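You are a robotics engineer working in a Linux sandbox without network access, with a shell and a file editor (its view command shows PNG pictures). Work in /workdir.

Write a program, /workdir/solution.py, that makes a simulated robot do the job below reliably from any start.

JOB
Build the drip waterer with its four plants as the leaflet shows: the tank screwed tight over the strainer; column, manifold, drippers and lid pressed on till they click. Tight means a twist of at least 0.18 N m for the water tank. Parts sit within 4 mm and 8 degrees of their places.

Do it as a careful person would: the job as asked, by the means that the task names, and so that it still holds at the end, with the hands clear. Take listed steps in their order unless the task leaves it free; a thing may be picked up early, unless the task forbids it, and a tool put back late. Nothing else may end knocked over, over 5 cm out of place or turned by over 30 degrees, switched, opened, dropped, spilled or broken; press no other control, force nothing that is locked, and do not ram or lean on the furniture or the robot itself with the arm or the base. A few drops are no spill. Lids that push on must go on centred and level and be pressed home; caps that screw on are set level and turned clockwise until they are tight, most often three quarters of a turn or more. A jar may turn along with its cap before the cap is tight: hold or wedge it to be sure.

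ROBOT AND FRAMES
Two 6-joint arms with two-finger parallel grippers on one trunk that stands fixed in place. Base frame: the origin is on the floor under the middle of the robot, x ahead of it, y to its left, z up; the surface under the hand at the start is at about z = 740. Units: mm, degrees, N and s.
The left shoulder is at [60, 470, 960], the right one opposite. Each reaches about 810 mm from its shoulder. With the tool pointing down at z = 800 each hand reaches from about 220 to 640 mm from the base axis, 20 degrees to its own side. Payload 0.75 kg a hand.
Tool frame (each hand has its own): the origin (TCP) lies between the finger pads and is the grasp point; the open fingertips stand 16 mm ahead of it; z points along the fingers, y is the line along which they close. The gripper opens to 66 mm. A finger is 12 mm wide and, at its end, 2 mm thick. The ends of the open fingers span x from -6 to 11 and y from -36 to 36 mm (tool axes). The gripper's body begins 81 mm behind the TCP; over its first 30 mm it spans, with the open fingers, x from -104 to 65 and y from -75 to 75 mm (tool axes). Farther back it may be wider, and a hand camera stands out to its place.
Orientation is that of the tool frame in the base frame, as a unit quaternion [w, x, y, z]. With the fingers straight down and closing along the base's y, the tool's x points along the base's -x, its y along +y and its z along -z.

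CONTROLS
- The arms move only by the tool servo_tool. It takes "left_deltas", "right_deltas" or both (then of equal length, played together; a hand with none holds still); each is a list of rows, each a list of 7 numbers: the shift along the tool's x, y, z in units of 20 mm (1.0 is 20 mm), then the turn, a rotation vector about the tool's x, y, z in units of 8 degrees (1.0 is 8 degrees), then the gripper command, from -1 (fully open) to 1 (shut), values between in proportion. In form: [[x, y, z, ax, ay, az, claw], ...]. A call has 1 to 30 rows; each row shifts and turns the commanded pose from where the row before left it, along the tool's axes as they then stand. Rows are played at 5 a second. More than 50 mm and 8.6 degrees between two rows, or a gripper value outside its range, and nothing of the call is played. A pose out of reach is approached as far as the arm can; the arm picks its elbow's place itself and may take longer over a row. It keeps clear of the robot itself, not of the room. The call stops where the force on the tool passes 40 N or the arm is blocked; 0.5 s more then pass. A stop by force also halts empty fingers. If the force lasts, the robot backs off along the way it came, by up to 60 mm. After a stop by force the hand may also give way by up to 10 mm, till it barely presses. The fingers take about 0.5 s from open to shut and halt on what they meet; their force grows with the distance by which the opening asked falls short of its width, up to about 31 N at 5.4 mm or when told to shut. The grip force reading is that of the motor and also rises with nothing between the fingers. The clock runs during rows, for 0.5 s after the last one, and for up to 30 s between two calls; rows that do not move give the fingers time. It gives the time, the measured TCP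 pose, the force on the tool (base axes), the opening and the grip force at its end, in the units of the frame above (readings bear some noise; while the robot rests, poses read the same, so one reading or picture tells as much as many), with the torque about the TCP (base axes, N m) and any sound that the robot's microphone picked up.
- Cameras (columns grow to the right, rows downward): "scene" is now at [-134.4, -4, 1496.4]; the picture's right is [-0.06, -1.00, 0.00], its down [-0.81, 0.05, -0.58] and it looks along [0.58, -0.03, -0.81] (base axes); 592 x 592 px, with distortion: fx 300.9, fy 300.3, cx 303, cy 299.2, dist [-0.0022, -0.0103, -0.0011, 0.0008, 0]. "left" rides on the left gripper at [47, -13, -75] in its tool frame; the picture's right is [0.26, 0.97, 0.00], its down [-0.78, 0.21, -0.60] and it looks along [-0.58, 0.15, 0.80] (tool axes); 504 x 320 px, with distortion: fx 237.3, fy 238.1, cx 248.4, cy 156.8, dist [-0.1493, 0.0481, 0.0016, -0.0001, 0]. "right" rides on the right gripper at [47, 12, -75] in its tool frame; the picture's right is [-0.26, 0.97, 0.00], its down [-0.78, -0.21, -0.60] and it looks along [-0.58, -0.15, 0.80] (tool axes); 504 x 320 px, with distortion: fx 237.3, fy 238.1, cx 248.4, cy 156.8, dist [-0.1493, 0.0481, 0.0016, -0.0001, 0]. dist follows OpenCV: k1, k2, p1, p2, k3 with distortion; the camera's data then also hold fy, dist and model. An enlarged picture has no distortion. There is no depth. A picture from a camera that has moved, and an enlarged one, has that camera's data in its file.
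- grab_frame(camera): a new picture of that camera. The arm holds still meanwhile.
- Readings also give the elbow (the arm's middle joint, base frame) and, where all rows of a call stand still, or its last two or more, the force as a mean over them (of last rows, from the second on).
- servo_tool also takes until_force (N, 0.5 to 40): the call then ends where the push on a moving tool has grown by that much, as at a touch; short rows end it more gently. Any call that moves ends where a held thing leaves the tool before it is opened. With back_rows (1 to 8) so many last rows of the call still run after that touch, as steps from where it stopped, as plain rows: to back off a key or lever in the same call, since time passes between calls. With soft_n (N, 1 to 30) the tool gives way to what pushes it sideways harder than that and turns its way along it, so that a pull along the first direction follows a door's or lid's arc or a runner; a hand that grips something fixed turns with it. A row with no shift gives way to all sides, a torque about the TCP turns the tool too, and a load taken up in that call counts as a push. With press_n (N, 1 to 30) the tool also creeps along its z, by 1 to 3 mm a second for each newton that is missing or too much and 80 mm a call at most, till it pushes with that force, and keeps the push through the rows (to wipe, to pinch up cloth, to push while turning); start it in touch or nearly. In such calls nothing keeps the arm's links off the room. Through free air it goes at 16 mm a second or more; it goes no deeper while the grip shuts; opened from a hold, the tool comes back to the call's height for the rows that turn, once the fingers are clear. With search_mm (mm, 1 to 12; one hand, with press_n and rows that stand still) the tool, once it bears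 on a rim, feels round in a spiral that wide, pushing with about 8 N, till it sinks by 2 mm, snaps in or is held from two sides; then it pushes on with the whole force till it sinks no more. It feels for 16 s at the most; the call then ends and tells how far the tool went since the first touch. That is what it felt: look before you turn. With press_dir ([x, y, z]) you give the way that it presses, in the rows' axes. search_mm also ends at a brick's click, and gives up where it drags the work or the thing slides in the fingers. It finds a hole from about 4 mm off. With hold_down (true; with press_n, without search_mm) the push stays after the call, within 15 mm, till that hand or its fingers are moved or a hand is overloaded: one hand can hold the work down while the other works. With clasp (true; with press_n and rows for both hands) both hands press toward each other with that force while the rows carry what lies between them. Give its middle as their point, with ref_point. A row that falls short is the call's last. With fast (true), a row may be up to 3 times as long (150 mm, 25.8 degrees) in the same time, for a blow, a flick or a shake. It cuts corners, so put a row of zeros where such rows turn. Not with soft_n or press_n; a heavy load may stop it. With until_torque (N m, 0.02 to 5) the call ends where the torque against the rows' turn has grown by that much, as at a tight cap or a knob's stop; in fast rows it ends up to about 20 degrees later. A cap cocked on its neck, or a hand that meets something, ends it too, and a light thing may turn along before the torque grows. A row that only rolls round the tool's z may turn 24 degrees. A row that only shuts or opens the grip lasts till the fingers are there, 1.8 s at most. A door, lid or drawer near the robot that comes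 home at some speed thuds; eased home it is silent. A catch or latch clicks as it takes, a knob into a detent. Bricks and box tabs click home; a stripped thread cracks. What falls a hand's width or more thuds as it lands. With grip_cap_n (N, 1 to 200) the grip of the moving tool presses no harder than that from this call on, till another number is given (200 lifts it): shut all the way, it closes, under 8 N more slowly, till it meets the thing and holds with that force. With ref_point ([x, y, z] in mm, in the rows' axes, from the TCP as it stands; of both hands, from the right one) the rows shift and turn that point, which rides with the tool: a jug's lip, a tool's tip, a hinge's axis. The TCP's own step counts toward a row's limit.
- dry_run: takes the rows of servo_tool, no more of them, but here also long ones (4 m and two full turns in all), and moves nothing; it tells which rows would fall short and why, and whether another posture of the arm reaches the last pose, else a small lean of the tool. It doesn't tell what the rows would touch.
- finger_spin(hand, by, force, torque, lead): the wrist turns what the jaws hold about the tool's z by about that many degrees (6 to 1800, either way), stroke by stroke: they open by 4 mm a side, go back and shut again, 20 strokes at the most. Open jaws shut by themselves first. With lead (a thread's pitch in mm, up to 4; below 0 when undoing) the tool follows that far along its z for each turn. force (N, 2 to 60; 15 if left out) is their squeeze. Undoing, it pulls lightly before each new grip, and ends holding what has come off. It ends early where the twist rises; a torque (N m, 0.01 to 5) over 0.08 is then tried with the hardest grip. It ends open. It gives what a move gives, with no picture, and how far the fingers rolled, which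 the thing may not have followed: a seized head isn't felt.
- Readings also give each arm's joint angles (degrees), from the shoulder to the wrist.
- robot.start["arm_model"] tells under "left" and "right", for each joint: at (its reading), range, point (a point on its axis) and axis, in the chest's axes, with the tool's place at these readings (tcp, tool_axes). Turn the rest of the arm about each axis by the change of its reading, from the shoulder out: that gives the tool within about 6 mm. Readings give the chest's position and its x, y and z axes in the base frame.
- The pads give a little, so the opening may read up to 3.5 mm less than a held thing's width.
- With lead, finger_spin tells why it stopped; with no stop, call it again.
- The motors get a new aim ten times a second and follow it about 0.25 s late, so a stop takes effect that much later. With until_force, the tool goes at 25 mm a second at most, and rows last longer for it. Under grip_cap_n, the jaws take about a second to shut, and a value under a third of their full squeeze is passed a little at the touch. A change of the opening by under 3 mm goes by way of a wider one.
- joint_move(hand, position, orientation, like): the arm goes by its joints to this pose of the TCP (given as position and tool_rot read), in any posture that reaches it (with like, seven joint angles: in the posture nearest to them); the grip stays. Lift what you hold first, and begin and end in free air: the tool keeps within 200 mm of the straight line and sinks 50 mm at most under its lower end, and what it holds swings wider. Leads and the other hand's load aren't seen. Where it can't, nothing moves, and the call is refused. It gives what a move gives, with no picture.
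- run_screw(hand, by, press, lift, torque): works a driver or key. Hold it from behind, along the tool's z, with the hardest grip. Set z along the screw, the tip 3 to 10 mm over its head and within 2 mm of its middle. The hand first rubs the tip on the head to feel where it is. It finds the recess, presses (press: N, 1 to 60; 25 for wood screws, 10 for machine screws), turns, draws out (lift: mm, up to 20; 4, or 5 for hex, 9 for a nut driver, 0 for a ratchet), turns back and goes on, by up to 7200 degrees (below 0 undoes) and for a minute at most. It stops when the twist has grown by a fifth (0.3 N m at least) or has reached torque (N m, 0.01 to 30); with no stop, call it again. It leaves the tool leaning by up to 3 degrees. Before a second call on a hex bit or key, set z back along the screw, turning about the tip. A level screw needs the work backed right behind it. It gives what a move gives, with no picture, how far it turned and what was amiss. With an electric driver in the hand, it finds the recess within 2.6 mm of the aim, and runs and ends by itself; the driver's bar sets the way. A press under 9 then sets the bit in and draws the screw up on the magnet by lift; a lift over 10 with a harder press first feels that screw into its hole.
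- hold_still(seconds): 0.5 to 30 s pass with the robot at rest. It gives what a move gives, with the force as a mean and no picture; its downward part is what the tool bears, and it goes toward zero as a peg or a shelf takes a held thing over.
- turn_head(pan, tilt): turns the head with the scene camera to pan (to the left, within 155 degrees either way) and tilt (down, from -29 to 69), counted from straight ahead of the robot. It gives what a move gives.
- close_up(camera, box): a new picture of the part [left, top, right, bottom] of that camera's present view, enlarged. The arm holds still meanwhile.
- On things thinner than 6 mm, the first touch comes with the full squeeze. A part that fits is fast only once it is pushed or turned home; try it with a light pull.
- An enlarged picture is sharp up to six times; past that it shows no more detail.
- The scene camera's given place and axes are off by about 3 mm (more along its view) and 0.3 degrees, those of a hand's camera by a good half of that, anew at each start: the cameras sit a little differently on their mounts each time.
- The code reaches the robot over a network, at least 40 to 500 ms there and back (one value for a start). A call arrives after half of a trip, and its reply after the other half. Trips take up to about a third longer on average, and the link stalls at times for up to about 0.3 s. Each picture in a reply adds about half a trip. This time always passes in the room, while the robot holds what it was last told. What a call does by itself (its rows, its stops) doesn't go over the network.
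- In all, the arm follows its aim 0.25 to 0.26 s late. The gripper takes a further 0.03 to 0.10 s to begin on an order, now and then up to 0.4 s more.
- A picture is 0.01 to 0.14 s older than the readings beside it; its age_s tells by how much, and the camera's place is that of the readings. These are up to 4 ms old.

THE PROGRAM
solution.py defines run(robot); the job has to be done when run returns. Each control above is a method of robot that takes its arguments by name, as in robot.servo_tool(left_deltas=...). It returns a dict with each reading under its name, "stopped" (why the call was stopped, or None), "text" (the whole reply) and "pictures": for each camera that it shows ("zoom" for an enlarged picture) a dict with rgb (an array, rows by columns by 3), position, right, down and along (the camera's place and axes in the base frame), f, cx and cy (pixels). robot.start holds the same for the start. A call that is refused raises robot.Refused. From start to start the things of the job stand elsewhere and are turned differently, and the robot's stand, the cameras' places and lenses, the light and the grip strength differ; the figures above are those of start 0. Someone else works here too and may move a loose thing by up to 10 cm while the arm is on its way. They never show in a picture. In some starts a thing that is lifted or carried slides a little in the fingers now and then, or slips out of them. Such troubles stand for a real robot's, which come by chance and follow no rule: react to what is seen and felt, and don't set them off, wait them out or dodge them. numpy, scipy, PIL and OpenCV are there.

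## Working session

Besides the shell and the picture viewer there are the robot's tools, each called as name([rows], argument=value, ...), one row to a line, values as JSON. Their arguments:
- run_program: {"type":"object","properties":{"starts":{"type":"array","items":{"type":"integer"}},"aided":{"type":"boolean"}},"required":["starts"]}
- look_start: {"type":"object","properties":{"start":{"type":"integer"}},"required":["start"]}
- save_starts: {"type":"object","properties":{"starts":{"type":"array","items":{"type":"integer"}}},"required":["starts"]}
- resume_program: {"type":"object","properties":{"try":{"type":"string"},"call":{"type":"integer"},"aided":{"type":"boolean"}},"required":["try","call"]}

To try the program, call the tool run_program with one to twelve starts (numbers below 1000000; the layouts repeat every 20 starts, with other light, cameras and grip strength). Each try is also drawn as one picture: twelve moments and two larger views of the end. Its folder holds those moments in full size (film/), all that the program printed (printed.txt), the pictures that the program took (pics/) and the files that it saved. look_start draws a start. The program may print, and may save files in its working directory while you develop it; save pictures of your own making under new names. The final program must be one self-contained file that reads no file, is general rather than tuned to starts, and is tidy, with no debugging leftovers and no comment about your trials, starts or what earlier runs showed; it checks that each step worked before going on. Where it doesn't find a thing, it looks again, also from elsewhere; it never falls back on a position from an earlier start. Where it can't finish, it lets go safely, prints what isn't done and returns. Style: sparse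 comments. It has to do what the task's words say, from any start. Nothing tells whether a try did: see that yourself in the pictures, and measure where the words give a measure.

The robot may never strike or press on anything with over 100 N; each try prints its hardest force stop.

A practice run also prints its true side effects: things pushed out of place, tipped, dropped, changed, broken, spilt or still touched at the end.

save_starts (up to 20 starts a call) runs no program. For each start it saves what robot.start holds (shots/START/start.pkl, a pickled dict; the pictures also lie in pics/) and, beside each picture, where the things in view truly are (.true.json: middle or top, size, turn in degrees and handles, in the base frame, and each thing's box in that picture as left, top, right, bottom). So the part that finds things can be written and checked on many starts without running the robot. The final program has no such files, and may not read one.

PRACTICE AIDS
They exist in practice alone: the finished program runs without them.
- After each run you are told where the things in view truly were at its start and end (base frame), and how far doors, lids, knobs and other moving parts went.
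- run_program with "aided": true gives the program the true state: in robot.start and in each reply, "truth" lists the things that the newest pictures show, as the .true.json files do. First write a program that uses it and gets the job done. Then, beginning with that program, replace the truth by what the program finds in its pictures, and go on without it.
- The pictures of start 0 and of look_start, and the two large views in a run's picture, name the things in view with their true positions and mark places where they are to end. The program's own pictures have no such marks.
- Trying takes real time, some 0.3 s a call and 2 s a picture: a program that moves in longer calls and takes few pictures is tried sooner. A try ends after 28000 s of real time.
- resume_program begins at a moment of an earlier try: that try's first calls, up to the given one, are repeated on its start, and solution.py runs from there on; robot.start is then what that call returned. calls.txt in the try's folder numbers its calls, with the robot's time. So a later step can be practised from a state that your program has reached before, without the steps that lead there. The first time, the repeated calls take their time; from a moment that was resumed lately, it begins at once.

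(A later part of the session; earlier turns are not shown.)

run_program(starts=[40,41,42,43,44,45,46,47,48,49])

```text
start 40: the program ran to its end; ended at 1285 s after 740 calls; force stops 0; side effects: none; picture: runs/031_start40/film.png
truly, at the start (base frame, mm): potted jade plant middle [479.0, 347.0, 783.0], turned -89.0 degrees; potted jade plant middle [480.0, 267.0, 783.0], turned -89.0 degrees; potted jade plant middle [579.0, 348.0, 783.0], turned -89.0 degrees; potted jade plant middle [580.0, 268.0, 783.0], turned -89.0 degrees; yellow strainer middle [411.0, -424.0, 778.0], turned -84.0 degrees; square column middle [531.0, 192.0, 797.0], turned -89.0 degrees; cross manifold middle [558.0, -348.0, 768.0], turned -84.0 degrees; red dripper middle [390.0, -225.0, 772.0], turned -84.0 degrees; red dripper middle [395.0, -275.0, 772.0], turned -84.0 degrees; red dripper middle [400.0, -324.0, 772.0], turned -84.0 degrees; red dripper middle [405.0, -374.0, 772.0], turned -84.0 degrees; water tank middle [599.0, -203.0, 789.0], turned -84.0 degrees; tank lid middle [479.0, -216.0, 763.0], turned -84.0 degrees; waterer parts board middle [510.0, -313.0, 758.0], turned -84.0 degrees; waterer pot board middle [530.0, 267.0, 754.0], turned -89.0 degrees; waterer base middle [525.0, -15.0, 757.0], turned -90.0 degrees
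truly, at the end (base frame, mm): potted jade plant middle [525.0, -86.0, 786.0], turned -34.0 degrees; potted jade plant middle [596.0, -16.0, 786.0], turned 176.0 degrees; potted jade plant middle [455.0, -15.0, 786.0], turned -62.0 degrees; potted jade plant middle [526.0, 55.0, 786.0], turned -49.0 degrees; yellow strainer middle [525.0, -14.0, 875.0], turned -14.0 degrees; square column middle [525.0, -15.0, 802.0], turned 179.0 degrees; cross manifold middle [525.0, -15.0, 855.0], turned 0.0 degrees; red dripper middle [455.0, -14.0, 858.0], turned -27.0 degrees; red dripper middle [524.0, -85.0, 858.0], turned -23.0 degrees; red dripper middle [525.0, 55.0, 858.0], turned 6.0 degrees; water tank middle [525.0, -15.0, 903.0], turned -35.0 degrees; tank lid middle [525.0, -15.0, 949.0], turned -124.0 degrees; waterer parts board middle [510.0, -313.0, 758.0], turned -84.0 degrees; waterer pot board middle [530.0, 267.0, 754.0], turned -89.0 degrees
All parts are fitted.

start 41: the program ran to its end; ended at 1401 s after 781 calls; force stops 0; side effects: none; picture: runs/031_start41/film.png
truly, at the start (base frame, mm): potted jade plant middle [488.0, 349.0, 783.0], turned -93.0 degrees; potted jade plant middle [483.0, 270.0, 783.0], turned -93.0 degrees; potted jade plant middle [588.0, 344.0, 783.0], turned -93.0 degrees; potted jade plant middle [583.0, 264.0, 783.0], turned -93.0 degrees; yellow strainer middle [416.0, -451.0, 778.0], turned -90.0 degrees; square column middle [529.0, 192.0, 797.0], turned -93.0 degrees; cross manifold middle [571.0, -391.0, 768.0], turned -90.0 degrees; red dripper middle [416.0, -251.0, 772.0], turned -90.0 degrees; red dripper middle [416.0, -301.0, 772.0], turned -90.0 degrees; red dripper middle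 [416.0, -351.0, 772.0], turned -90.0 degrees; red dripper middle [416.0, -401.0, 772.0], turned -90.0 degrees; water tank middle [626.0, -251.0, 789.0], turned -90.0 degrees; tank lid middle [506.0, -251.0, 763.0], turned -90.0 degrees; waterer base middle [525.0, -15.0, 757.0], turned -90.0 degrees; waterer pot board middle [533.0, 267.0, 754.0], turned -93.0 degrees; waterer parts board middle [526.0, -351.0, 758.0], turned -90.0 degrees
truly, at the end (base frame, mm): potted jade plant middle [525.0, -85.0, 786.0], turned -37.0 degrees; potted jade plant middle [594.0, -14.0, 786.0], turned -89.0 degrees; potted jade plant middle [456.0, -14.0, 786.0], turned -123.0 degrees; potted jade plant middle [526.0, 56.0, 786.0], turned -53.0 degrees; yellow strainer middle [525.0, -14.0, 875.0], turned 2.0 degrees; square column middle [525.0, -15.0, 802.0], turned 180.0 degrees; cross manifold middle [525.0, -15.0, 855.0], turned 0.0 degrees; red dripper middle [455.0, -14.0, 858.0], turned -119.0 degrees; red dripper middle [525.0, -85.0, 858.0], turned -130.0 degrees; red dripper middle [525.0, 55.0, 858.0], turned -16.0 degrees; water tank middle [525.0, -15.0, 903.0], turned -30.0 degrees; tank lid middle [525.0, -15.0, 949.0], turned -36.0 degrees; waterer parts board middle [526.0, -351.0, 758.0], turned -90.0 degrees; waterer pot board middle [533.0, 267.0, 754.0], turned -93.0 degrees
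tank: the right arm was stopped: stopped in row 8 (right hand): the held thing left the tool; the commanded pose is now the measured one
All parts are fitted.

start 42: the program ran to its end; ended at 1237 s after 730 calls; force stops 0; side effects: none; picture: runs/031_start42/film.png
truly, at the start (base frame, mm): potted jade plant middle [475.0, 350.0, 783.0], turned -90.0 degrees; potted jade plant middle [475.0, 270.0, 783.0], turned -90.0 degrees; potted jade plant middle [575.0, 350.0, 783.0], turned -90.0 degrees; potted jade plant middle [575.0, 270.0, 783.0], turned -90.0 degrees; yellow strainer middle [380.0, -435.0, 778.0], turned -97.0 degrees; square column middle [525.0, 195.0, 797.0], turned -90.0 degrees; cross manifold middle [541.0, -394.0, 768.0], turned -97.0 degrees; red dripper middle [404.0, -236.0, 772.0], turned -97.0 degrees; red dripper middle [398.0, -286.0, 772.0], turned -97.0 degrees; red dripper middle [392.0, -335.0, 772.0], turned -97.0 degrees; red dripper middle [386.0, -385.0, 772.0], turned -97.0 degrees; water tank middle [613.0, -262.0, 789.0], turned -97.0 degrees; tank lid middle [494.0, -247.0, 763.0], turned -97.0 degrees; waterer parts board middle [501.0, -349.0, 758.0], turned -97.0 degrees; waterer base middle [525.0, -15.0, 757.0], turned -90.0 degrees
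truly, at the end (base frame, mm): potted jade plant middle [524.0, -84.0, 786.0], turned -36.0 degrees; potted jade plant middle [595.0, -15.0, 786.0], turned -83.0 degrees; potted jade plant middle [456.0, -14.0, 786.0], turned -65.0 degrees; potted jade plant middle [525.0, 55.0, 786.0], turned -50.0 degrees; yellow strainer middle [525.0, -14.0, 875.0], turned -138.0 degrees; square column middle [525.0, -14.0, 802.0], turned 178.0 degrees; cross manifold middle [525.0, -14.0, 855.0], turned -90.0 degrees; red dripper middle [455.0, -14.0, 857.0], turned -37.0 degrees; red dripper middle [525.0, -84.0, 857.0], turned -37.0 degrees; red dripper middle [525.0, 56.0, 857.0], turned -119.0 degrees; water tank middle [525.0, -14.0, 902.0], turned -40.0 degrees; tank lid middle [525.0, -14.0, 949.0], turned -130.0 degrees; waterer parts board middle [501.0, -349.0, 758.0], turned -97.0 degrees; waterer pot board middle [525.0, 270.0, 754.0], turned -90.0 degrees
Not done: a part clicked out again while the tank was fitted.
All parts are fitted.

start 43: the program ran to its end; ended at 1233 s after 736 calls; force stops 0; side effects: none; picture: runs/031_start43/film.png
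truly, at the start (base frame, mm): potted jade plant middle [461.0, 346.0, 783.0], turned -87.0 degrees; potted jade plant middle [465.0, 266.0, 783.0], turned -87.0 degrees; potted jade plant middle [561.0, 351.0, 783.0], turned -87.0 degrees; potted jade plant middle [565.0, 271.0, 783.0], turned -87.0 degrees; yellow strainer middle [426.0, -454.0, 778.0], turned -87.0 degrees; square column middle [519.0, 194.0, 797.0], turned -87.0 degrees; cross manifold middle [578.0, -388.0, 768.0], turned -87.0 degrees; red dripper middle [417.0, -255.0, 772.0], turned -87.0 degrees; red dripper middle [420.0, -305.0, 772.0], turned -87.0 degrees; red dripper middle [422.0, -354.0, 772.0], turned -87.0 degrees; red dripper middle [424.0, -404.0, 772.0], turned -87.0 degrees; water tank middle [627.0, -245.0, 789.0], turned -87.0 degrees; tank lid middle [507.0, -251.0, 763.0], turned -87.0 degrees; waterer base middle [525.0, -15.0, 757.0], turned -90.0 degrees; waterer pot board middle [515.0, 269.0, 754.0], turned -87.0 degrees; waterer parts board middle [532.0, -350.0, 758.0], turned -87.0 degrees
truly, at the end (base frame, mm): potted jade plant middle [525.0, -84.0, 786.0], turned -27.0 degrees; potted jade plant middle [595.0, -14.0, 786.0], turned -77.0 degrees; potted jade plant middle [456.0, -15.0, 786.0], turned 173.0 degrees; potted jade plant middle [525.0, 55.0, 786.0], turned -97.0 degrees; yellow strainer middle [524.0, -14.0, 875.0], turned -107.0 degrees; square column middle [524.0, -14.0, 802.0], turned 179.0 degrees; cross manifold middle [524.0, -14.0, 855.0], turned 0.0 degrees; red dripper middle [454.0, -14.0, 858.0], turned -117.0 degrees; red dripper middle [524.0, -84.0, 858.0], turned -127.0 degrees; red dripper middle [525.0, 56.0, 858.0], turned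 -127.0 degrees; water tank middle [524.0, -14.0, 903.0], turned -94.0 degrees; tank lid middle [524.0, -14.0, 949.0], turned -17.0 degrees; waterer parts board middle [531.0, -350.0, 758.0], turned -87.0 degrees; waterer pot board middle [515.0, 269.0, 754.0], turned -87.0 degrees
All parts are fitted.

start 44: the program ran to its end; ended at 1243 s after 735 calls; force stops 0; side effects: none; picture: runs/031_start44/film.png
truly, at the start (base frame, mm): potted jade plant middle [467.0, 352.0, 783.0], turned -89.0 degrees; potted jade plant middle [468.0, 272.0, 783.0], turned -89.0 degrees; potted jade plant middle [567.0, 353.0, 783.0], turned -89.0 degrees; potted jade plant middle [568.0, 273.0, 783.0], turned -89.0 degrees; yellow strainer middle [403.0, -422.0, 778.0], turned -90.0 degrees; square column middle [519.0, 197.0, 797.0], turned -89.0 degrees; cross manifold middle [558.0, -362.0, 768.0], turned -90.0 degrees; red dripper middle [403.0, -222.0, 772.0], turned -90.0 degrees; red dripper middle [403.0, -272.0, 772.0], turned -90.0 degrees; red dripper middle [403.0, -322.0, 772.0], turned -90.0 degrees; red dripper middle [403.0, -372.0, 772.0], turned -90.0 degrees; water tank middle [613.0, -222.0, 789.0], turned -90.0 degrees; tank lid middle [493.0, -222.0, 763.0], turned -90.0 degrees; waterer parts board middle [513.0, -322.0, 758.0], turned -90.0 degrees; waterer base middle [525.0, -15.0, 757.0], turned -90.0 degrees; waterer pot board middle [518.0, 272.0, 754.0], turned -89.0 degrees
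truly, at the end (base frame, mm): potted jade plant middle [526.0, -84.0, 786.0], turned -24.0 degrees; potted jade plant middle [595.0, -14.0, 786.0], turned 176.0 degrees; potted jade plant middle [455.0, -15.0, 786.0], turned -43.0 degrees; potted jade plant middle [526.0, 55.0, 786.0], turned -119.0 degrees; yellow strainer middle [525.0, -14.0, 875.0], turned -110.0 degrees; square column middle [525.0, -14.0, 802.0], turned 179.0 degrees; cross manifold middle [525.0, -14.0, 855.0], turned 0.0 degrees; red dripper middle [455.0, -14.0, 858.0], turned -30.0 degrees; red dripper middle [525.0, -84.0, 858.0], turned -120.0 degrees; red dripper middle [525.0, 56.0, 858.0], turned -129.0 degrees; water tank middle [525.0, -14.0, 903.0], turned -95.0 degrees; tank lid middle [525.0, -14.0, 949.0], turned -130.0 degrees; waterer parts board middle [513.0, -322.0, 758.0], turned -90.0 degrees; waterer pot board middle [518.0, 272.0, 754.0], turned -89.0 degrees
pot: the pot or a part beside it is not where it was
All parts are fitted.

start 45: the program ran to its end; ended at 1286 s after 719 calls; force stops 0; side effects: none; picture: runs/031_start45/film.png
truly, at the start (base frame, mm): potted jade plant middle [467.0, 344.0, 783.0], turned -88.0 degrees; potted jade plant middle [470.0, 264.0, 783.0], turned -88.0 degrees; potted jade plant middle [567.0, 348.0, 783.0], turned -88.0 degrees; potted jade plant middle [570.0, 268.0, 783.0], turned -88.0 degrees; yellow strainer middle [421.0, -454.0, 778.0], turned -84.0 degrees; square column middle [523.0, 191.0, 797.0], turned -88.0 degrees; cross manifold middle [569.0, -378.0, 768.0], turned -84.0 degrees; red dripper middle [399.0, -255.0, 772.0], turned -84.0 degrees; red dripper middle [405.0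, -305.0, 772.0], turned -84.0 degrees; red dripper middle [410.0, -355.0, 772.0], turned -84.0 degrees; red dripper middle [416.0, -404.0, 772.0], turned -84.0 degrees; water tank middle [608.0, -233.0, 789.0], turned -84.0 degrees; tank lid middle [489.0, -246.0, 763.0], turned -84.0 degrees; waterer parts board middle [520.0, -343.0, 758.0], turned -84.0 degrees; waterer base middle [525.0, -15.0, 757.0], turned -90.0 degrees; waterer pot board middle [520.0, 266.0, 754.0], turned -88.0 degrees
truly, at the end (base frame, mm): potted jade plant middle [526.0, -84.0, 786.0], turned -13.0 degrees; potted jade plant middle [595.0, -14.0, 786.0], turned -178.0 degrees; potted jade plant middle [456.0, -14.0, 786.0], turned -63.0 degrees; potted jade plant middle [526.0, 55.0, 786.0], turned -49.0 degrees; yellow strainer middle [525.0, -14.0, 875.0], turned 17.0 degrees; square column middle [525.0, -14.0, 802.0], turned 180.0 degrees; cross manifold middle [525.0, -14.0, 855.0], turned 0.0 degrees; red dripper middle [455.0, -14.0, 858.0], turned -14.0 degrees; red dripper middle [525.0, -84.0, 858.0], turned -25.0 degrees; red dripper middle [525.0, 56.0, 858.0], turned -123.0 degrees; water tank middle [525.0, -14.0, 903.0], turned -88.0 degrees; tank lid middle [525.0, -14.0, 949.0], turned -23.0 degrees; waterer parts board middle [519.0, -343.0, 758.0], turned -84.0 degrees; waterer pot board middle [520.0, 266.0, 754.0], turned -88.0 degrees
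All parts are fitted.

start 46: the program ran to its end; ended at 1208 s after 729 calls; force stops 0; side effects: none; picture: runs/031_start46/film.png
truly, at the start (base frame, mm): potted jade plant middle [437.0, 354.0, 783.0], turned -92.0 degrees; potted jade plant middle [434.0, 274.0, 783.0], turned -92.0 degrees; potted jade plant middle [537.0, 350.0, 783.0], turned -92.0 degrees; potted jade plant middle [534.0, 270.0, 783.0], turned -92.0 degrees; yellow strainer middle [421.0, -420.0, 778.0], turned -89.0 degrees; square column middle [482.0, 197.0, 797.0], turned -92.0 degrees; cross manifold middle [576.0, -357.0, 768.0], turned -89.0 degrees; red dripper middle [419.0, -220.0, 772.0], turned -89.0 degrees; red dripper middle [419.0, -270.0, 772.0], turned -89.0 degrees; red dripper middle [420.0, -320.0, 772.0], turned -89.0 degrees; red dripper middle [421.0, -370.0, 772.0], turned -89.0 degrees; water tank middle [629.0, -217.0, 789.0], turned -89.0 degrees; tank lid middle [509.0, -218.0, 763.0], turned -89.0 degrees; waterer parts board middle [530.0, -318.0, 758.0], turned -89.0 degrees; waterer base middle [525.0, -15.0, 757.0], turned -90.0 degrees; waterer pot board middle [484.0, 272.0, 754.0], turned -92.0 degrees
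truly, at the end (base frame, mm): potted jade plant middle [525.0, -84.0, 786.0], turned -22.0 degrees; potted jade plant middle [595.0, -15.0, 786.0], turned -77.0 degrees; potted jade plant middle [456.0, -15.0, 786.0], turned -143.0 degrees; potted jade plant middle [525.0, 56.0, 786.0], turned -122.0 degrees; yellow strainer middle [525.0, -14.0, 875.0], turned -2.0 degrees; square column middle [525.0, -14.0, 802.0], turned 178.0 degrees; cross manifold middle [525.0, -14.0, 855.0], turned -90.0 degrees; red dripper middle [455.0, -14.0, 858.0], turned -119.0 degrees; red dripper middle [524.0, -84.0, 858.0], turned -29.0 degrees; red dripper middle [525.0, 56.0, 858.0], turned -20.0 degrees; water tank middle [525.0, -14.0, 903.0], turned -44.0 degrees; tank lid middle [525.0, -14.0, 949.0], turned -130.0 degrees; waterer parts board middle [530.0, -318.0, 758.0], turned -89.0 degrees; waterer pot board middle [484.0, 272.0, 754.0], turned -92.0 degrees
All parts are fitted.

start 47: the program ran to its end; ended at 1537 s after 773 calls; force stops 0; side effects: none; picture: runs/031_start47/film.png
truly, at the start (base frame, mm): potted jade plant middle [480.0, 346.0, 783.0], turned -91.0 degrees; potted jade plant middle [478.0, 266.0, 783.0], turned -91.0 degrees; potted jade plant middle [580.0, 344.0, 783.0], turned -91.0 degrees; potted jade plant middle [578.0, 264.0, 783.0], turned -91.0 degrees; yellow strainer middle [387.0, -404.0, 778.0], turned -101.0 degrees; square column middle [526.0, 190.0, 797.0], turned -91.0 degrees; cross manifold middle [551.0, -374.0, 768.0], turned -101.0 degrees; red dripper middle [425.0, -207.0, 772.0], turned -101.0 degrees; red dripper middle [416.0, -256.0, 772.0], turned -101.0 degrees; red dripper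 middle [406.0, -305.0, 772.0], turned -101.0 degrees; red dripper middle [397.0, -354.0, 772.0], turned -101.0 degrees; water tank middle [632.0, -247.0, 789.0], turned -101.0 degrees; tank lid middle [514.0, -224.0, 763.0], turned -101.0 degrees; waterer parts board middle [514.0, -326.0, 758.0], turned -101.0 degrees; waterer base middle [525.0, -15.0, 757.0], turned -90.0 degrees; waterer pot board middle [528.0, 265.0, 754.0], turned -91.0 degrees
truly, at the end (base frame, mm): potted jade plant middle [526.0, -85.0, 786.0], turned 35.0 degrees; potted jade plant middle [596.0, -15.0, 786.0], turned -83.0 degrees; potted jade plant middle [454.0, -15.0, 786.0], turned 163.0 degrees; potted jade plant middle [525.0, 54.0, 786.0], turned -117.0 degrees; yellow strainer middle [524.0, -15.0, 875.0], turned -132.0 degrees; square column middle [525.0, -15.0, 802.0], turned 179.0 degrees; cross manifold middle [525.0, -15.0, 855.0], turned -90.0 degrees; red dripper middle [455.0, -15.0, 858.0], turned -41.0 degrees; red dripper middle [525.0, -85.0, 858.0], turned -39.0 degrees; red dripper middle [525.0, 55.0, 858.0], turned -9.0 degrees; water tank middle [525.0, -15.0, 903.0], turned -107.0 degrees; tank lid middle [525.0, -15.0, 949.0], turned -131.0 degrees; waterer parts board middle [514.0, -326.0, 758.0], turned -101.0 degrees; waterer pot board middle [528.0, 265.0, 754.0], turned -91.0 degrees
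pot: the pot is not seen in the fingers
pot: the pot is not seen in the fingers
pot: the left arm was stopped: stopped in row 11 (left hand): the held thing left the tool; the commanded pose is now the measured one
dripper: the dripper is not home
All parts are fitted.

start 48: the program ran to its end; ended at 1273 s after 730 calls; force stops 0; side effects: none; picture: runs/031_start48/film.png
truly, at the start (base frame, mm): potted jade plant middle [460.0, 354.0, 783.0], turned -94.0 degrees; potted jade plant middle [454.0, 274.0, 783.0], turned -94.0 degrees; potted jade plant middle [560.0, 347.0, 783.0], turned -94.0 degrees; potted jade plant middle [554.0, 267.0, 783.0], turned -94.0 degrees; yellow strainer middle [397.0, -424.0, 778.0], turned -94.0 degrees; square column middle [499.0, 196.0, 797.0], turned -94.0 degrees; cross manifold middle [556.0, -375.0, 768.0], turned -94.0 degrees; red dripper middle [411.0, -224.0, 772.0], turned -94.0 degrees; red dripper middle [407.0, -274.0, 772.0], turned -94.0 degrees; red dripper middle [404.0, -324.0, 772.0], turned -94.0 degrees; red dripper middle [400.0, -374.0, 772.0], turned -94.0 degrees; water tank middle [620.0, -239.0, 789.0], turned -94.0 degrees; tank lid middle [500.0, -231.0, 763.0], turned -94.0 degrees; waterer parts board middle [514.0, -332.0, 758.0], turned -94.0 degrees; waterer base middle [525.0, -15.0, 757.0], turned -90.0 degrees; waterer pot board middle [504.0, 270.0, 754.0], turned -94.0 degrees
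truly, at the end (base frame, mm): potted jade plant middle [525.0, -85.0, 786.0], turned -29.0 degrees; potted jade plant middle [595.0, -14.0, 786.0], turned 176.0 degrees; potted jade plant middle [455.0, -15.0, 786.0], turned -69.0 degrees; potted jade plant middle [525.0, 55.0, 786.0], turned -104.0 degrees; yellow strainer middle [525.0, -15.0, 875.0], turned 5.0 degrees; square column middle [524.0, -14.0, 802.0], turned 179.0 degrees; cross manifold middle [524.0, -14.0, 855.0], turned 0.0 degrees; red dripper middle [454.0, -14.0, 858.0], turned -121.0 degrees; red dripper middle [524.0, -84.0, 858.0], turned -134.0 degrees; red dripper middle [524.0, 56.0, 858.0], turned -14.0 degrees; water tank middle [524.0, -14.0, 903.0], turned -99.0 degrees; tank lid middle [524.0, -14.0, 949.0], turned -124.0 degrees; waterer parts board middle [514.0, -332.0, 758.0], turned -94.0 degrees; waterer pot board middle [504.0, 270.0, 754.0], turned -94.0 degrees
All parts are fitted.

start 49: the program ran to its end; ended at 1129 s after 685 calls; force stops 0; side effects: none; picture: runs/031_start49/film.png
truly, at the start (base frame, mm): potted jade plant middle [434.0, 343.0, 783.0], turned -85.0 degrees; potted jade plant middle [442.0, 264.0, 783.0], turned -85.0 degrees; potted jade plant middle [534.0, 353.0, 783.0], turned -85.0 degrees; potted jade plant middle [541.0, 273.0, 783.0], turned -85.0 degrees; yellow strainer middle [375.0, -407.0, 778.0], turned -106.0 degrees; square column middle [498.0, 194.0, 797.0], turned -85.0 degrees; cross manifold middle [541.0, -394.0, 768.0], turned -106.0 degrees; red dripper middle [432.0, -215.0, 772.0], turned -106.0 degrees; red dripper middle [417.0, -263.0, 772.0], turned -106.0 degrees; red dripper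 middle [403.0, -311.0, 772.0], turned -106.0 degrees; red dripper middle [389.0, -359.0, 772.0], turned -106.0 degrees; water tank middle [633.0, -275.0, 789.0], turned -106.0 degrees; tank lid middle [518.0, -241.0, 763.0], turned -106.0 degrees; waterer parts board middle [509.0, -342.0, 758.0], turned -106.0 degrees; waterer base middle [525.0, -15.0, 757.0], turned -90.0 degrees; waterer pot board middle [491.0, 268.0, 754.0], turned -85.0 degrees
truly, at the end (base frame, mm): potted jade plant middle [525.0, -85.0, 786.0], turned -15.0 degrees; potted jade plant middle [595.0, -16.0, 786.0], turned -75.0 degrees; potted jade plant middle [455.0, -15.0, 786.0], turned -110.0 degrees; potted jade plant middle [525.0, 54.0, 786.0], turned -40.0 degrees; yellow strainer middle [525.0, -15.0, 875.0], turned -17.0 degrees; square column middle [525.0, -14.0, 802.0], turned 180.0 degrees; cross manifold middle [525.0, -14.0, 855.0], turned -90.0 degrees; red dripper middle [455.0, -14.0, 858.0], turned -47.0 degrees; red dripper middle [524.0, -84.0, 858.0], turned -46.0 degrees; red dripper middle [525.0, 56.0, 858.0], turned -29.0 degrees; water tank middle [525.0, -14.0, 903.0], turned -54.0 degrees; tank lid middle [525.0, -14.0, 949.0], turned -127.0 degrees; waterer parts board middle [509.0, -342.0, 758.0], turned -106.0 degrees; waterer pot board middle [491.0, 268.0, 754.0], turned -85.0 degrees
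All parts are fitted.
```

```bash
cd /workdir && cp solution.py final_031.py && ls runs/031_start42 | head; cat runs/031_start42/printed.txt; grep -n -i "pop\|snap" runs/031_start42/calls.txt | cut -c1-250 | head -30; tail -130 runs/031_start42/calls.txt | cut -c1-200
```

```text
calls.txt
film
film.png
pics
printed.txt
solution.py
Not done: a part clicked out again while the tank was fitted.
All parts are fitted.
601 1042.4 s servo_tool
602 1043.4 s servo_tool
603 1045.0 s servo_tool
604 1045.2 s close_up
605 1045.4 s close_up
606 1050.8 s servo_tool
607 1052.3 s servo_tool
608 1053.7 s servo_tool
609 1055.3 s servo_tool
610 1056.7 s servo_tool
611 1058.0 s servo_tool
612 1059.2 s servo_tool
613 1060.4 s servo_tool
614 1061.7 s servo_tool
615 1062.9 s servo_tool
616 1064.1 s servo_tool
617 1065.3 s servo_tool
618 1066.4 s servo_tool
619 1067.8 s servo_tool
620 1067.9 s close_up
621 1068.2 s close_up
622 1073.5 s servo_tool
623 1075.1 s servo_tool
624 1076.5 s servo_tool
625 1077.7 s servo_tool
626 1078.9 s servo_tool
627 1080.2 s servo_tool
628 1081.4 s servo_tool
629 1082.6 s servo_tool
630 1083.8 s servo_tool
631 1085.2 s servo_tool
632 1086.2 s servo_tool
633 1087.8 s servo_tool
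634 1087.9 s close_up
635 1088.2 s close_up
636 1093.6 s servo_tool
637 1095.3 s servo_tool
638 1096.6 s servo_tool
639 1097.8 s servo_tool
640 1099.1 s servo_tool
641 1100.3 s servo_tool
642 1101.5 s servo_tool
643 1102.7 s servo_tool
644 1104.0 s servo_tool
645 1105.2 s servo_tool
646 1106.2 s servo_tool
647 1107.8 s servo_tool
648 1108.0 s close_up
649 1108.2 s close_up
650 1113.5 s servo_tool
651 1115.0 s servo_tool
652 1116.6 s servo_tool
653 1117.9 s servo_tool
654 1119.3 s servo_tool
655 1120.6 s servo_tool
656 1121.8 s servo_tool
657 1123.0 s servo_tool
658 1124.3 s servo_tool
659 1125.5 s servo_tool
660 1126.7 s servo_tool
661 1127.8 s servo_tool
662 1129.4 s servo_tool
663 1129.5 s close_up
664 1129.7 s close_up
665 1135.0 s servo_tool
666 1136.4 s servo_tool
667 1137.8 s servo_tool
668 1139.5 s servo_tool
669 1140.8 s servo_tool
670 1142.0 s servo_tool
671 1143.2 s servo_tool
672 1144.5 s servo_tool
673 1145.5 s servo_tool
674 1146.5 s servo_tool
675 1147.5 s servo_tool
676 1148.6 s servo_tool
677 1149.6 s servo_tool
678 1150.6 s servo_tool
679 1152.3 s servo_tool
680 1152.4 s close_up
681 1152.6 s close_up
682 1156.4 s servo_tool
683 1156.5 s close_up
684 1156.8 s close_up
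685 1157.0 s close_up
686 1167.7 s servo_tool
687 1169.5 s servo_tool
688 1169.6 s close_up
689 1169.8 s close_up
690 1173.2 s servo_tool
691 1173.4 s close_up
692 1176.2 s servo_tool
693 1176.3 s close_up
694 1178.3 s servo_tool
695 1182.3 s servo_tool
696 1188.2 s servo_tool
697 1188.4 s close_up
698 1188.6 s close_up
699 1188.8 s close_up
700 1192.5 s servo_tool
701 1194.0 s servo_tool
702 1195.4 s servo_tool
703 1196.8 s servo_tool
704 1198.3 s servo_tool
705 1199.7 s servo_tool
706 1199.8 s close_up
707 1200.0 s close_up
708 1202.1 s servo_tool
709 1203.5 s servo_tool
710 1205.0 s servo_tool
711 1206.4 s servo_tool
712 1207.8 s servo_tool
713 1209.3 s servo_tool
714 1210.7 s servo_tool
715 1213.0 s servo_tool
716 1214.0 s servo_tool
717 1215.0 s servo_tool
718 1216.1 s servo_tool
719 1217.1 s servo_tool
720 1218.1 s servo_tool
721 1219.1 s servo_tool
722 1220.8 s servo_tool
723 1223.2 s servo_tool
724 1223.3 s close_up
725 1223.6 s close_up
726 1223.8 s close_up
727 1229.8 s servo_tool
728 1230.6 s joint_move
729 1236.1 s servo_tool
730 1237.0 s joint_move
```

View /workdir/runs/031_start42/film.png

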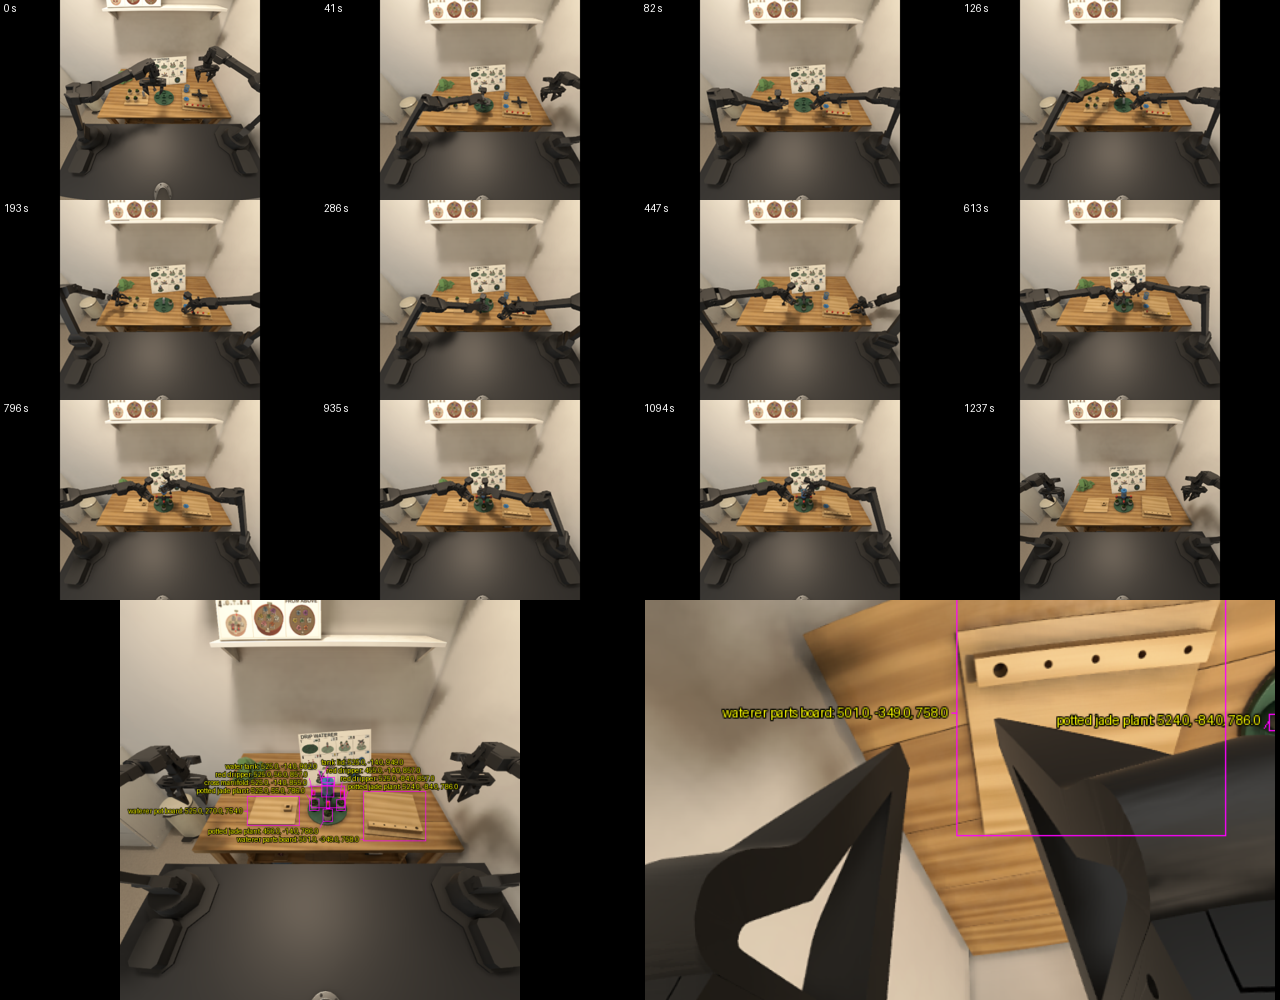

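```bash
cd /workdir && cat src/x_dev.py && cat src/m9.py 2>/dev/null || cat m9.py; cat build.py
```

```text
import pickle, time, traceback, sys
np.set_printoptions(suppress=True, linewidth=200, precision=2)
OUT = open('log.txt', 'w'); T0 = time.time(); FITS = []; NCALL = [0]; NFIT = [0]; KEEP = False; CALLS = []; TW = []; NEX = [0]
def log(*a):
    print(f'[{NCALL[0]}]', *a, file=OUT, flush=True)
def tw(t): return f'{t[:3].round(1)}{(t[3:]/DEG).round(1)}'
def overlay(fit):
    ims = []
    for t, w in fit.tally:
        k = 1.5 if t.view.size[1] < 400 else 480 / t.view.size[1]
        im = cv2.resize((255 * (t.view.rgb / 255) ** .7).astype('uint8'), None, fx=k, fy=k, interpolation=cv2.INTER_CUBIC)
        for p, ww in zip(t.view.project(t.points()), w):
            cv2.circle(im, tuple(int(c) for c in np.rint(((p + .5) * k - .5) * 16)), 12, (0, 255, 0) if ww > .4 else (255, 0, 255), -1, cv2.LINE_AA, 4)
        if t.view.size[1] < 400: im = im[::-1, ::-1]
        ims.append(np.pad(im[:480], ((0, 480 - len(im[:480])), (0, 0), (0, 0))))
    return np.concatenate(ims, 1)[:, :, ::-1]
_vinit = View.__init__
def vinit(self, camera, picture, *a):
    _vinit(self, camera, picture, *a); self.picture = picture
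View.__init__ = vinit
def family(bs):
    out = []
    for b in bs:
        while b and b not in out: out.append(b); b = b.parent
    return out
_fit = World.fit
def fit(self, views, free, *a, **k):
    t = time.process_time(); NFIT[0] += 1; caller = sys._getframe(1).f_code.co_name
    if caller in ('confirm', 'sightings'):
        f = _fit(self, views, free, *a, **k); log('  ' + caller, f.free[0].at.round(), f.free[0].name, '%.2f/%d' % f.support(), tw(f.root @ f.x)); NFIT[0] -= 1; return f
    if KEEP: pickle.dump(dict(views=[(v.camera.name, {**v.picture, 'rgb': cv2.imencode('.png', v.picture['rgb'])[1]}) for v in views], bodies=[(id(b), b.name, b.local, id(b.parent), free.get(b)) for b in family(self.things + list(free) + [v.camera for v in views] + [arm.hand for arm in self.arms])], gaps=[arm.gap for arm in self.arms]), open(f'fit{NFIT[0]:03d}.pkl', 'wb'))
    f = _fit(self, views, free, *a, **k)
    d = (f.root @ f.x).reshape(-1, 6)
    log(f'FIT{NFIT[0]} {time.process_time()-t:.1f}s', ' '.join(f'{v.camera.name}:{f.support(view=v)[0]:.2f}' for v in views), '|', ' '.join(f'{b.name}{tw(x)}' + ('' if 'hand' in b.name or b.shape is None else '(' + ','.join('%.2f/%d' % f.support(b, v) for v in views) + ')') for b, x in list(zip(f.free, d))[-4:]))
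    if f.tally: cv2.imwrite(f'fit{NFIT[0]:03d}.jpg', overlay(f), [cv2.IMWRITE_JPEG_QUALITY, 88])
    return f
World.fit = fit
class Spy:
    def __init__(s, robot): s._r = robot; s.start = robot.start; s.Refused = robot.Refused; s.truth = None; s.time = 0; s.drop = None
    def __getattr__(s, n):
        def f(**k):
            faked = False
            if s.drop and s.drop[0] in k:
                rows, at = k[s.drop[0]], s.drop[1]; s.drop[1] -= len(rows)
                if at < len(rows):
                    at = min(at, 24); k[s.drop[0]] = rows[:at] + [r[:6] + [-1.0] for r in (rows + [[0.0] * 7] * 2)[at:at + 2]] + [[0.0] * 6 + [-1.0]] + [[0.0] * 6 + [1.0]] * 3; faked = True; s.drop = None
            try: r = getattr(s._r, n)(**k)
            except s.Refused as e: log('REFUSED', n, e); raise
            if faked: r = dict(r, stopped='dropped on purpose')
            NCALL[0] += 1
            if n == 'joint_move': log('  jump', r['time'], (np.array(r[k['hand'] + '_joint angles']) - k['like']).round(2), np.round(k['like']))
            if r.get('truth'): s.truth = r['truth']
            odd = [l for l in r['text'].split('\n') if l and not l.startswith(('time', 'left_', 'right_', 'chest', 'head pan', 'right joints', 'left joints', 'truth', 'stops so far'))]
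            if n not in ('close_up', 'grab_frame') and (odd or r['stopped']): log('!!', n, r.get('time'), odd)
            s.last = r; s.time = r.get('time', s.time)
            return r
        return f
_follow = Arm.follow
def follow(self, path, *a, **k):
    q0 = self.q
    try: return _follow(self, path, *a, **k)
    finally:
        CALLS.append((self.side, q0, path[-1], self.q, self.trim.copy()))
        log('  mv', self.side[0], len(path), self.hand.at.round(1), 'err', tw(twist_to(self.true_pose(path[-1]), self.hand.pose)), 'q', (self.q / DEG).round(0), 'F', self.force.round(0), 'gap', self.gap)
Arm.follow = follow
_press = Arm.press
def press(self, path, point, force, *a, **k):
    r = _press(self, path, point, force, *a, **k); q = path[-1]
    log('  press', round(force, 1), 'z', apply(self.hand.pose, point)[2].round(1), 'err', (apply(self.hand.pose, point) - apply(self.true_pose(q), point)).round(1), (twist_to(self.true_pose(q), self.hand.pose)[3:] / DEG).round(1), 'F', self.force.round(0), self.torque[2], 'gap', self.gap)
    TW.append(self.torque[2])
    return r
Arm.press = press
def show(job, p):
    o = []
    for T in (p.part.pose @ p.grip.taking, p.seat.pose @ p.grip.pose):
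        try: q = (p.arm.solve(T) / DEG).round()
        except Trouble: q = None
        o.append(f'{T[:3,3].round()} head {np.arctan2(T[1,2],T[0,2])/DEG:.0f} lean {np.arccos(np.clip(-T[2,2],-1,1))/DEG:.0f} q {q} cost {job.strain(p.arm,T,p.grip.opening,job.obstacles(p.part)):.1f}')
    return f'{p.part.name} {p.arm.side} w{p.grip.width} c{p.cost:.1f} ' + ' -> '.join(o)
def wrap(cls, name, before=None, after=None):
    f = getattr(cls, name)
    def g(self, *a, **k):
        if before: before(self, *a, **k)
        t = time.process_time(); r = f(self, *a, **k)
        if after: after(self, r, time.process_time() - t, *a, **k)
        return r
    setattr(cls, name, g)
def desc(p): return f'{p.name} mid {apply(p.pose, UP * p.kind.top / 2).round(1)} tilt {tilt_of(p.pose):.0f} dir {np.arctan2(p.pose[1,2],p.pose[0,2])/DEG:.0f}'
wrap(Job, 'make_plan', after=lambda s, p, t, *a: log('PLAN', show(s, p), f'{t:.1f}s wall {time.time()-T0:.0f}'))
wrap(Job, 'set_aside', before=lambda s, p: log('ASIDE', show(s, p)))
wrap(Job, 'examine', after=lambda s, r, t, part, spot, v: log('EXAMINE', r, v.camera.name, spot.round(), desc(part), f'{t:.1f}s'))
wrap(Job, 'seek', after=lambda s, r, t, part, v: log('SEEK', 'LOST' if part.lost else 'found', desc(part), f'{t:.1f}s', [(x['name'].split()[-1], x['centre']) for x in s.robot.truth or [] if part.name in x['name'].replace('potted', 'pot')]))
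wrap(Job, 'feel_round', after=lambda s, r, t, arm, path, free, ex: (log('FEEL', r, np.array(ex[NEX[0]:])), NEX.__setitem__(0, len(ex))))
for _n in ('align', 'lower', 'inspect', 'grasp'):
    wrap(Job, _n, after=lambda s, r, t, plan, *a, n=_n, **k: log(n.upper(), plan.part.name, tw(plan.offset), 'inhand', tw(twist_to(inverse(plan.grip.pose), plan.part.local)) if plan.arm.held else '', 'crown', tw(twist_to(np.eye(4), s.crown.local)), 't', s.robot.time))
def state(job):
    def rel(p):
        m = next((b for b in [job.crown, job.base] + [a.hand for a in job.arms] if p.rides_on(b)), None)
        return (None, p.pose) if m is None else (m.name, inverse(m.pose) @ p.pose)
    return dict(head=job.head.local, base=job.base.local, crown=job.crown.local, boards=[b.local for b in job.boards], heard=job.heard,
                parts=[(p.name, *rel(p), p.lost, p.astray, p.home, p.grip and vars(p.grip)) for p in job.parts],
                arms=[{k: getattr(a, k) for k in ('zero', 'points', 'axes', 'tool', 'shoulder', 'wrist', 'errors', 'doubt', 'command', 'trim', 'trim_doubt', 'opening')} | {'cam': a.camera.local} for a in job.arms], lenses=job.lenses)
def checkpoint(job, name):
    job.call('hold_still', seconds=.5)
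    pickle.dump(state(job) | dict(name=name), open(f'state_{NCALL[0]}.pkl', 'wb')); log('CHECKPOINT', name)
def restore(job, s):
    job.head.local, job.base.local, job.lenses, job.crown.local = s['head'], s['base'], s['lenses'], s.get('crown', np.eye(4))
    job.boards = [Body('board', sh, T) for (sh, _), T in zip(BOARDS, s['boards'])]
    for a, d in zip(job.arms, s['arms']):
        a.camera.local = d['cam']; a.__dict__.update(d); a.read(job.robot.start)
    for row in s['parts']:
        if len(row) == 4: row = (row[0], 'crown' if row[2] == 'base' and row[0] not in ('pot', 'column') else row[2], row[1], False, False, row[3] is not None, None)
        name, parent, T, *flags, grip = row
        p = Part([k for k in KINDS if k.name == name][0], T); p.lost, p.astray, p.home = flags; job.parts.append(p)
        p.parent = {None: None, 'base': job.base, 'crown': job.crown, **{a.hand.name: a.hand for a in job.arms}}[parent]
        for seat, k in job.seats.items():
            if p.home and k is p.kind and p.has_entered(seat): p.attach(seat)
        for a in job.arms:
            if p.parent is a.hand: a.held = p; p.grip = Grip(**grip) if grip else Grip(inverse(T), p.kind.pinch, p.kind.width, 0)
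DROPS = {}; RNG = [None]; RESUMED = [None]
def arm_drop(job, arm):
    p = arm.held
    if not getattr(p, 'dropped', False) and RNG[0].random() < DROPS.get(p.name, 0):
        job.robot.drop = [arm.side + '_deltas', int(RNG[0].integers(*DROPS.get('rows', (8, 42))))]; log('WILLDROP', p.name, job.robot.drop)
    p.dropped = True
wrap(Job, 'lift', before=arm_drop)
def no_drop(job, *a): job.robot.drop = None
wrap(Job, 'lower', before=no_drop); wrap(Job, 'release', before=no_drop)
wrap(Job, 'fill', before=lambda s, seat: checkpoint(s, s.seats[seat].name))
wrap(Job, 'regroup', before=lambda s, *a, **k: checkpoint(s, 'trouble'))
_install = Job.install
def install(self, part, seat):
    if RESUMED[0]:
        self.heard = RESUMED[0].get('heard', ''); RESUMED[0] = None; raise Trouble('resumed')
    return _install(self, part, seat)
Job.install = install
import builtins
def print(*a, **k):
    if 'file' not in k: builtins.print(f'[{NCALL[0]}] TROUBLE', *a, file=OUT, flush=True)
    if 'file' in k or not DROPS or 'Stopped' in str(a): builtins.print(*a, **k)
def main(job):
    try: job.build()
    except Trouble as e: print('Stopped', e)
    log('LEFT', [job.seats[s].name for s in job.empty_seats])
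def run(robot):
    spy = Spy(robot); RNG[0] = np.random.default_rng(int(abs(np.sum(robot.start['left_joint angles']) + np.sum(robot.start['right_force'])) * 100) + DROPS.get('seed', 0))
    try:
        if STATE:
            import base64
            s, st = pickle.loads(base64.b64decode(STATE)); spy.start = st; job = Job(spy); spy.start = robot.start; restore(job, s); NCALL[0] = s['n']
            job.prepare = lambda: None
            if s.get('name') == 'trouble' or any(a.held for a in job.arms): RESUMED[0] = s
        else: job = Job(spy)
        main(job)
    except BaseException:
        log(traceback.format_exc()); builtins.print(traceback.format_exc()[-150:])
    log(f'END wall {time.time()-T0:.0f} cpu {time.process_time():.0f} t {spy.time}'); pickle.dump(CALLS, open('calls.pkl', 'wb'))
"""build.py main.py [run_dir call]  -> solution.py (dev);  build.py final"""
import sys,glob,pickle,base64,re
src=''.join(open(f).read() for f in sorted(glob.glob('/workdir/src/[a-w]_*.py')))
if sys.argv[1]!='final':
    st='None'
    if len(sys.argv)>2:
        s=pickle.load(open(f'runs/{sys.argv[2]}/state_{sys.argv[3]}.pkl','rb')); s['n']=int(sys.argv[3])
        start=pickle.load(open('shots/0/start.pkl','rb'))
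        for p in start['pictures'].values(): p['rgb']=p['rgb'][:2,:2]
        st=repr(base64.b64encode(pickle.dumps((s,start))).decode())
    src+=f'\nSTATE={st}\n'+open('src/x_dev.py').read()+open(sys.argv[1]).read()
open('solution.py','w').write(src); compile(src,'s','exec')
```

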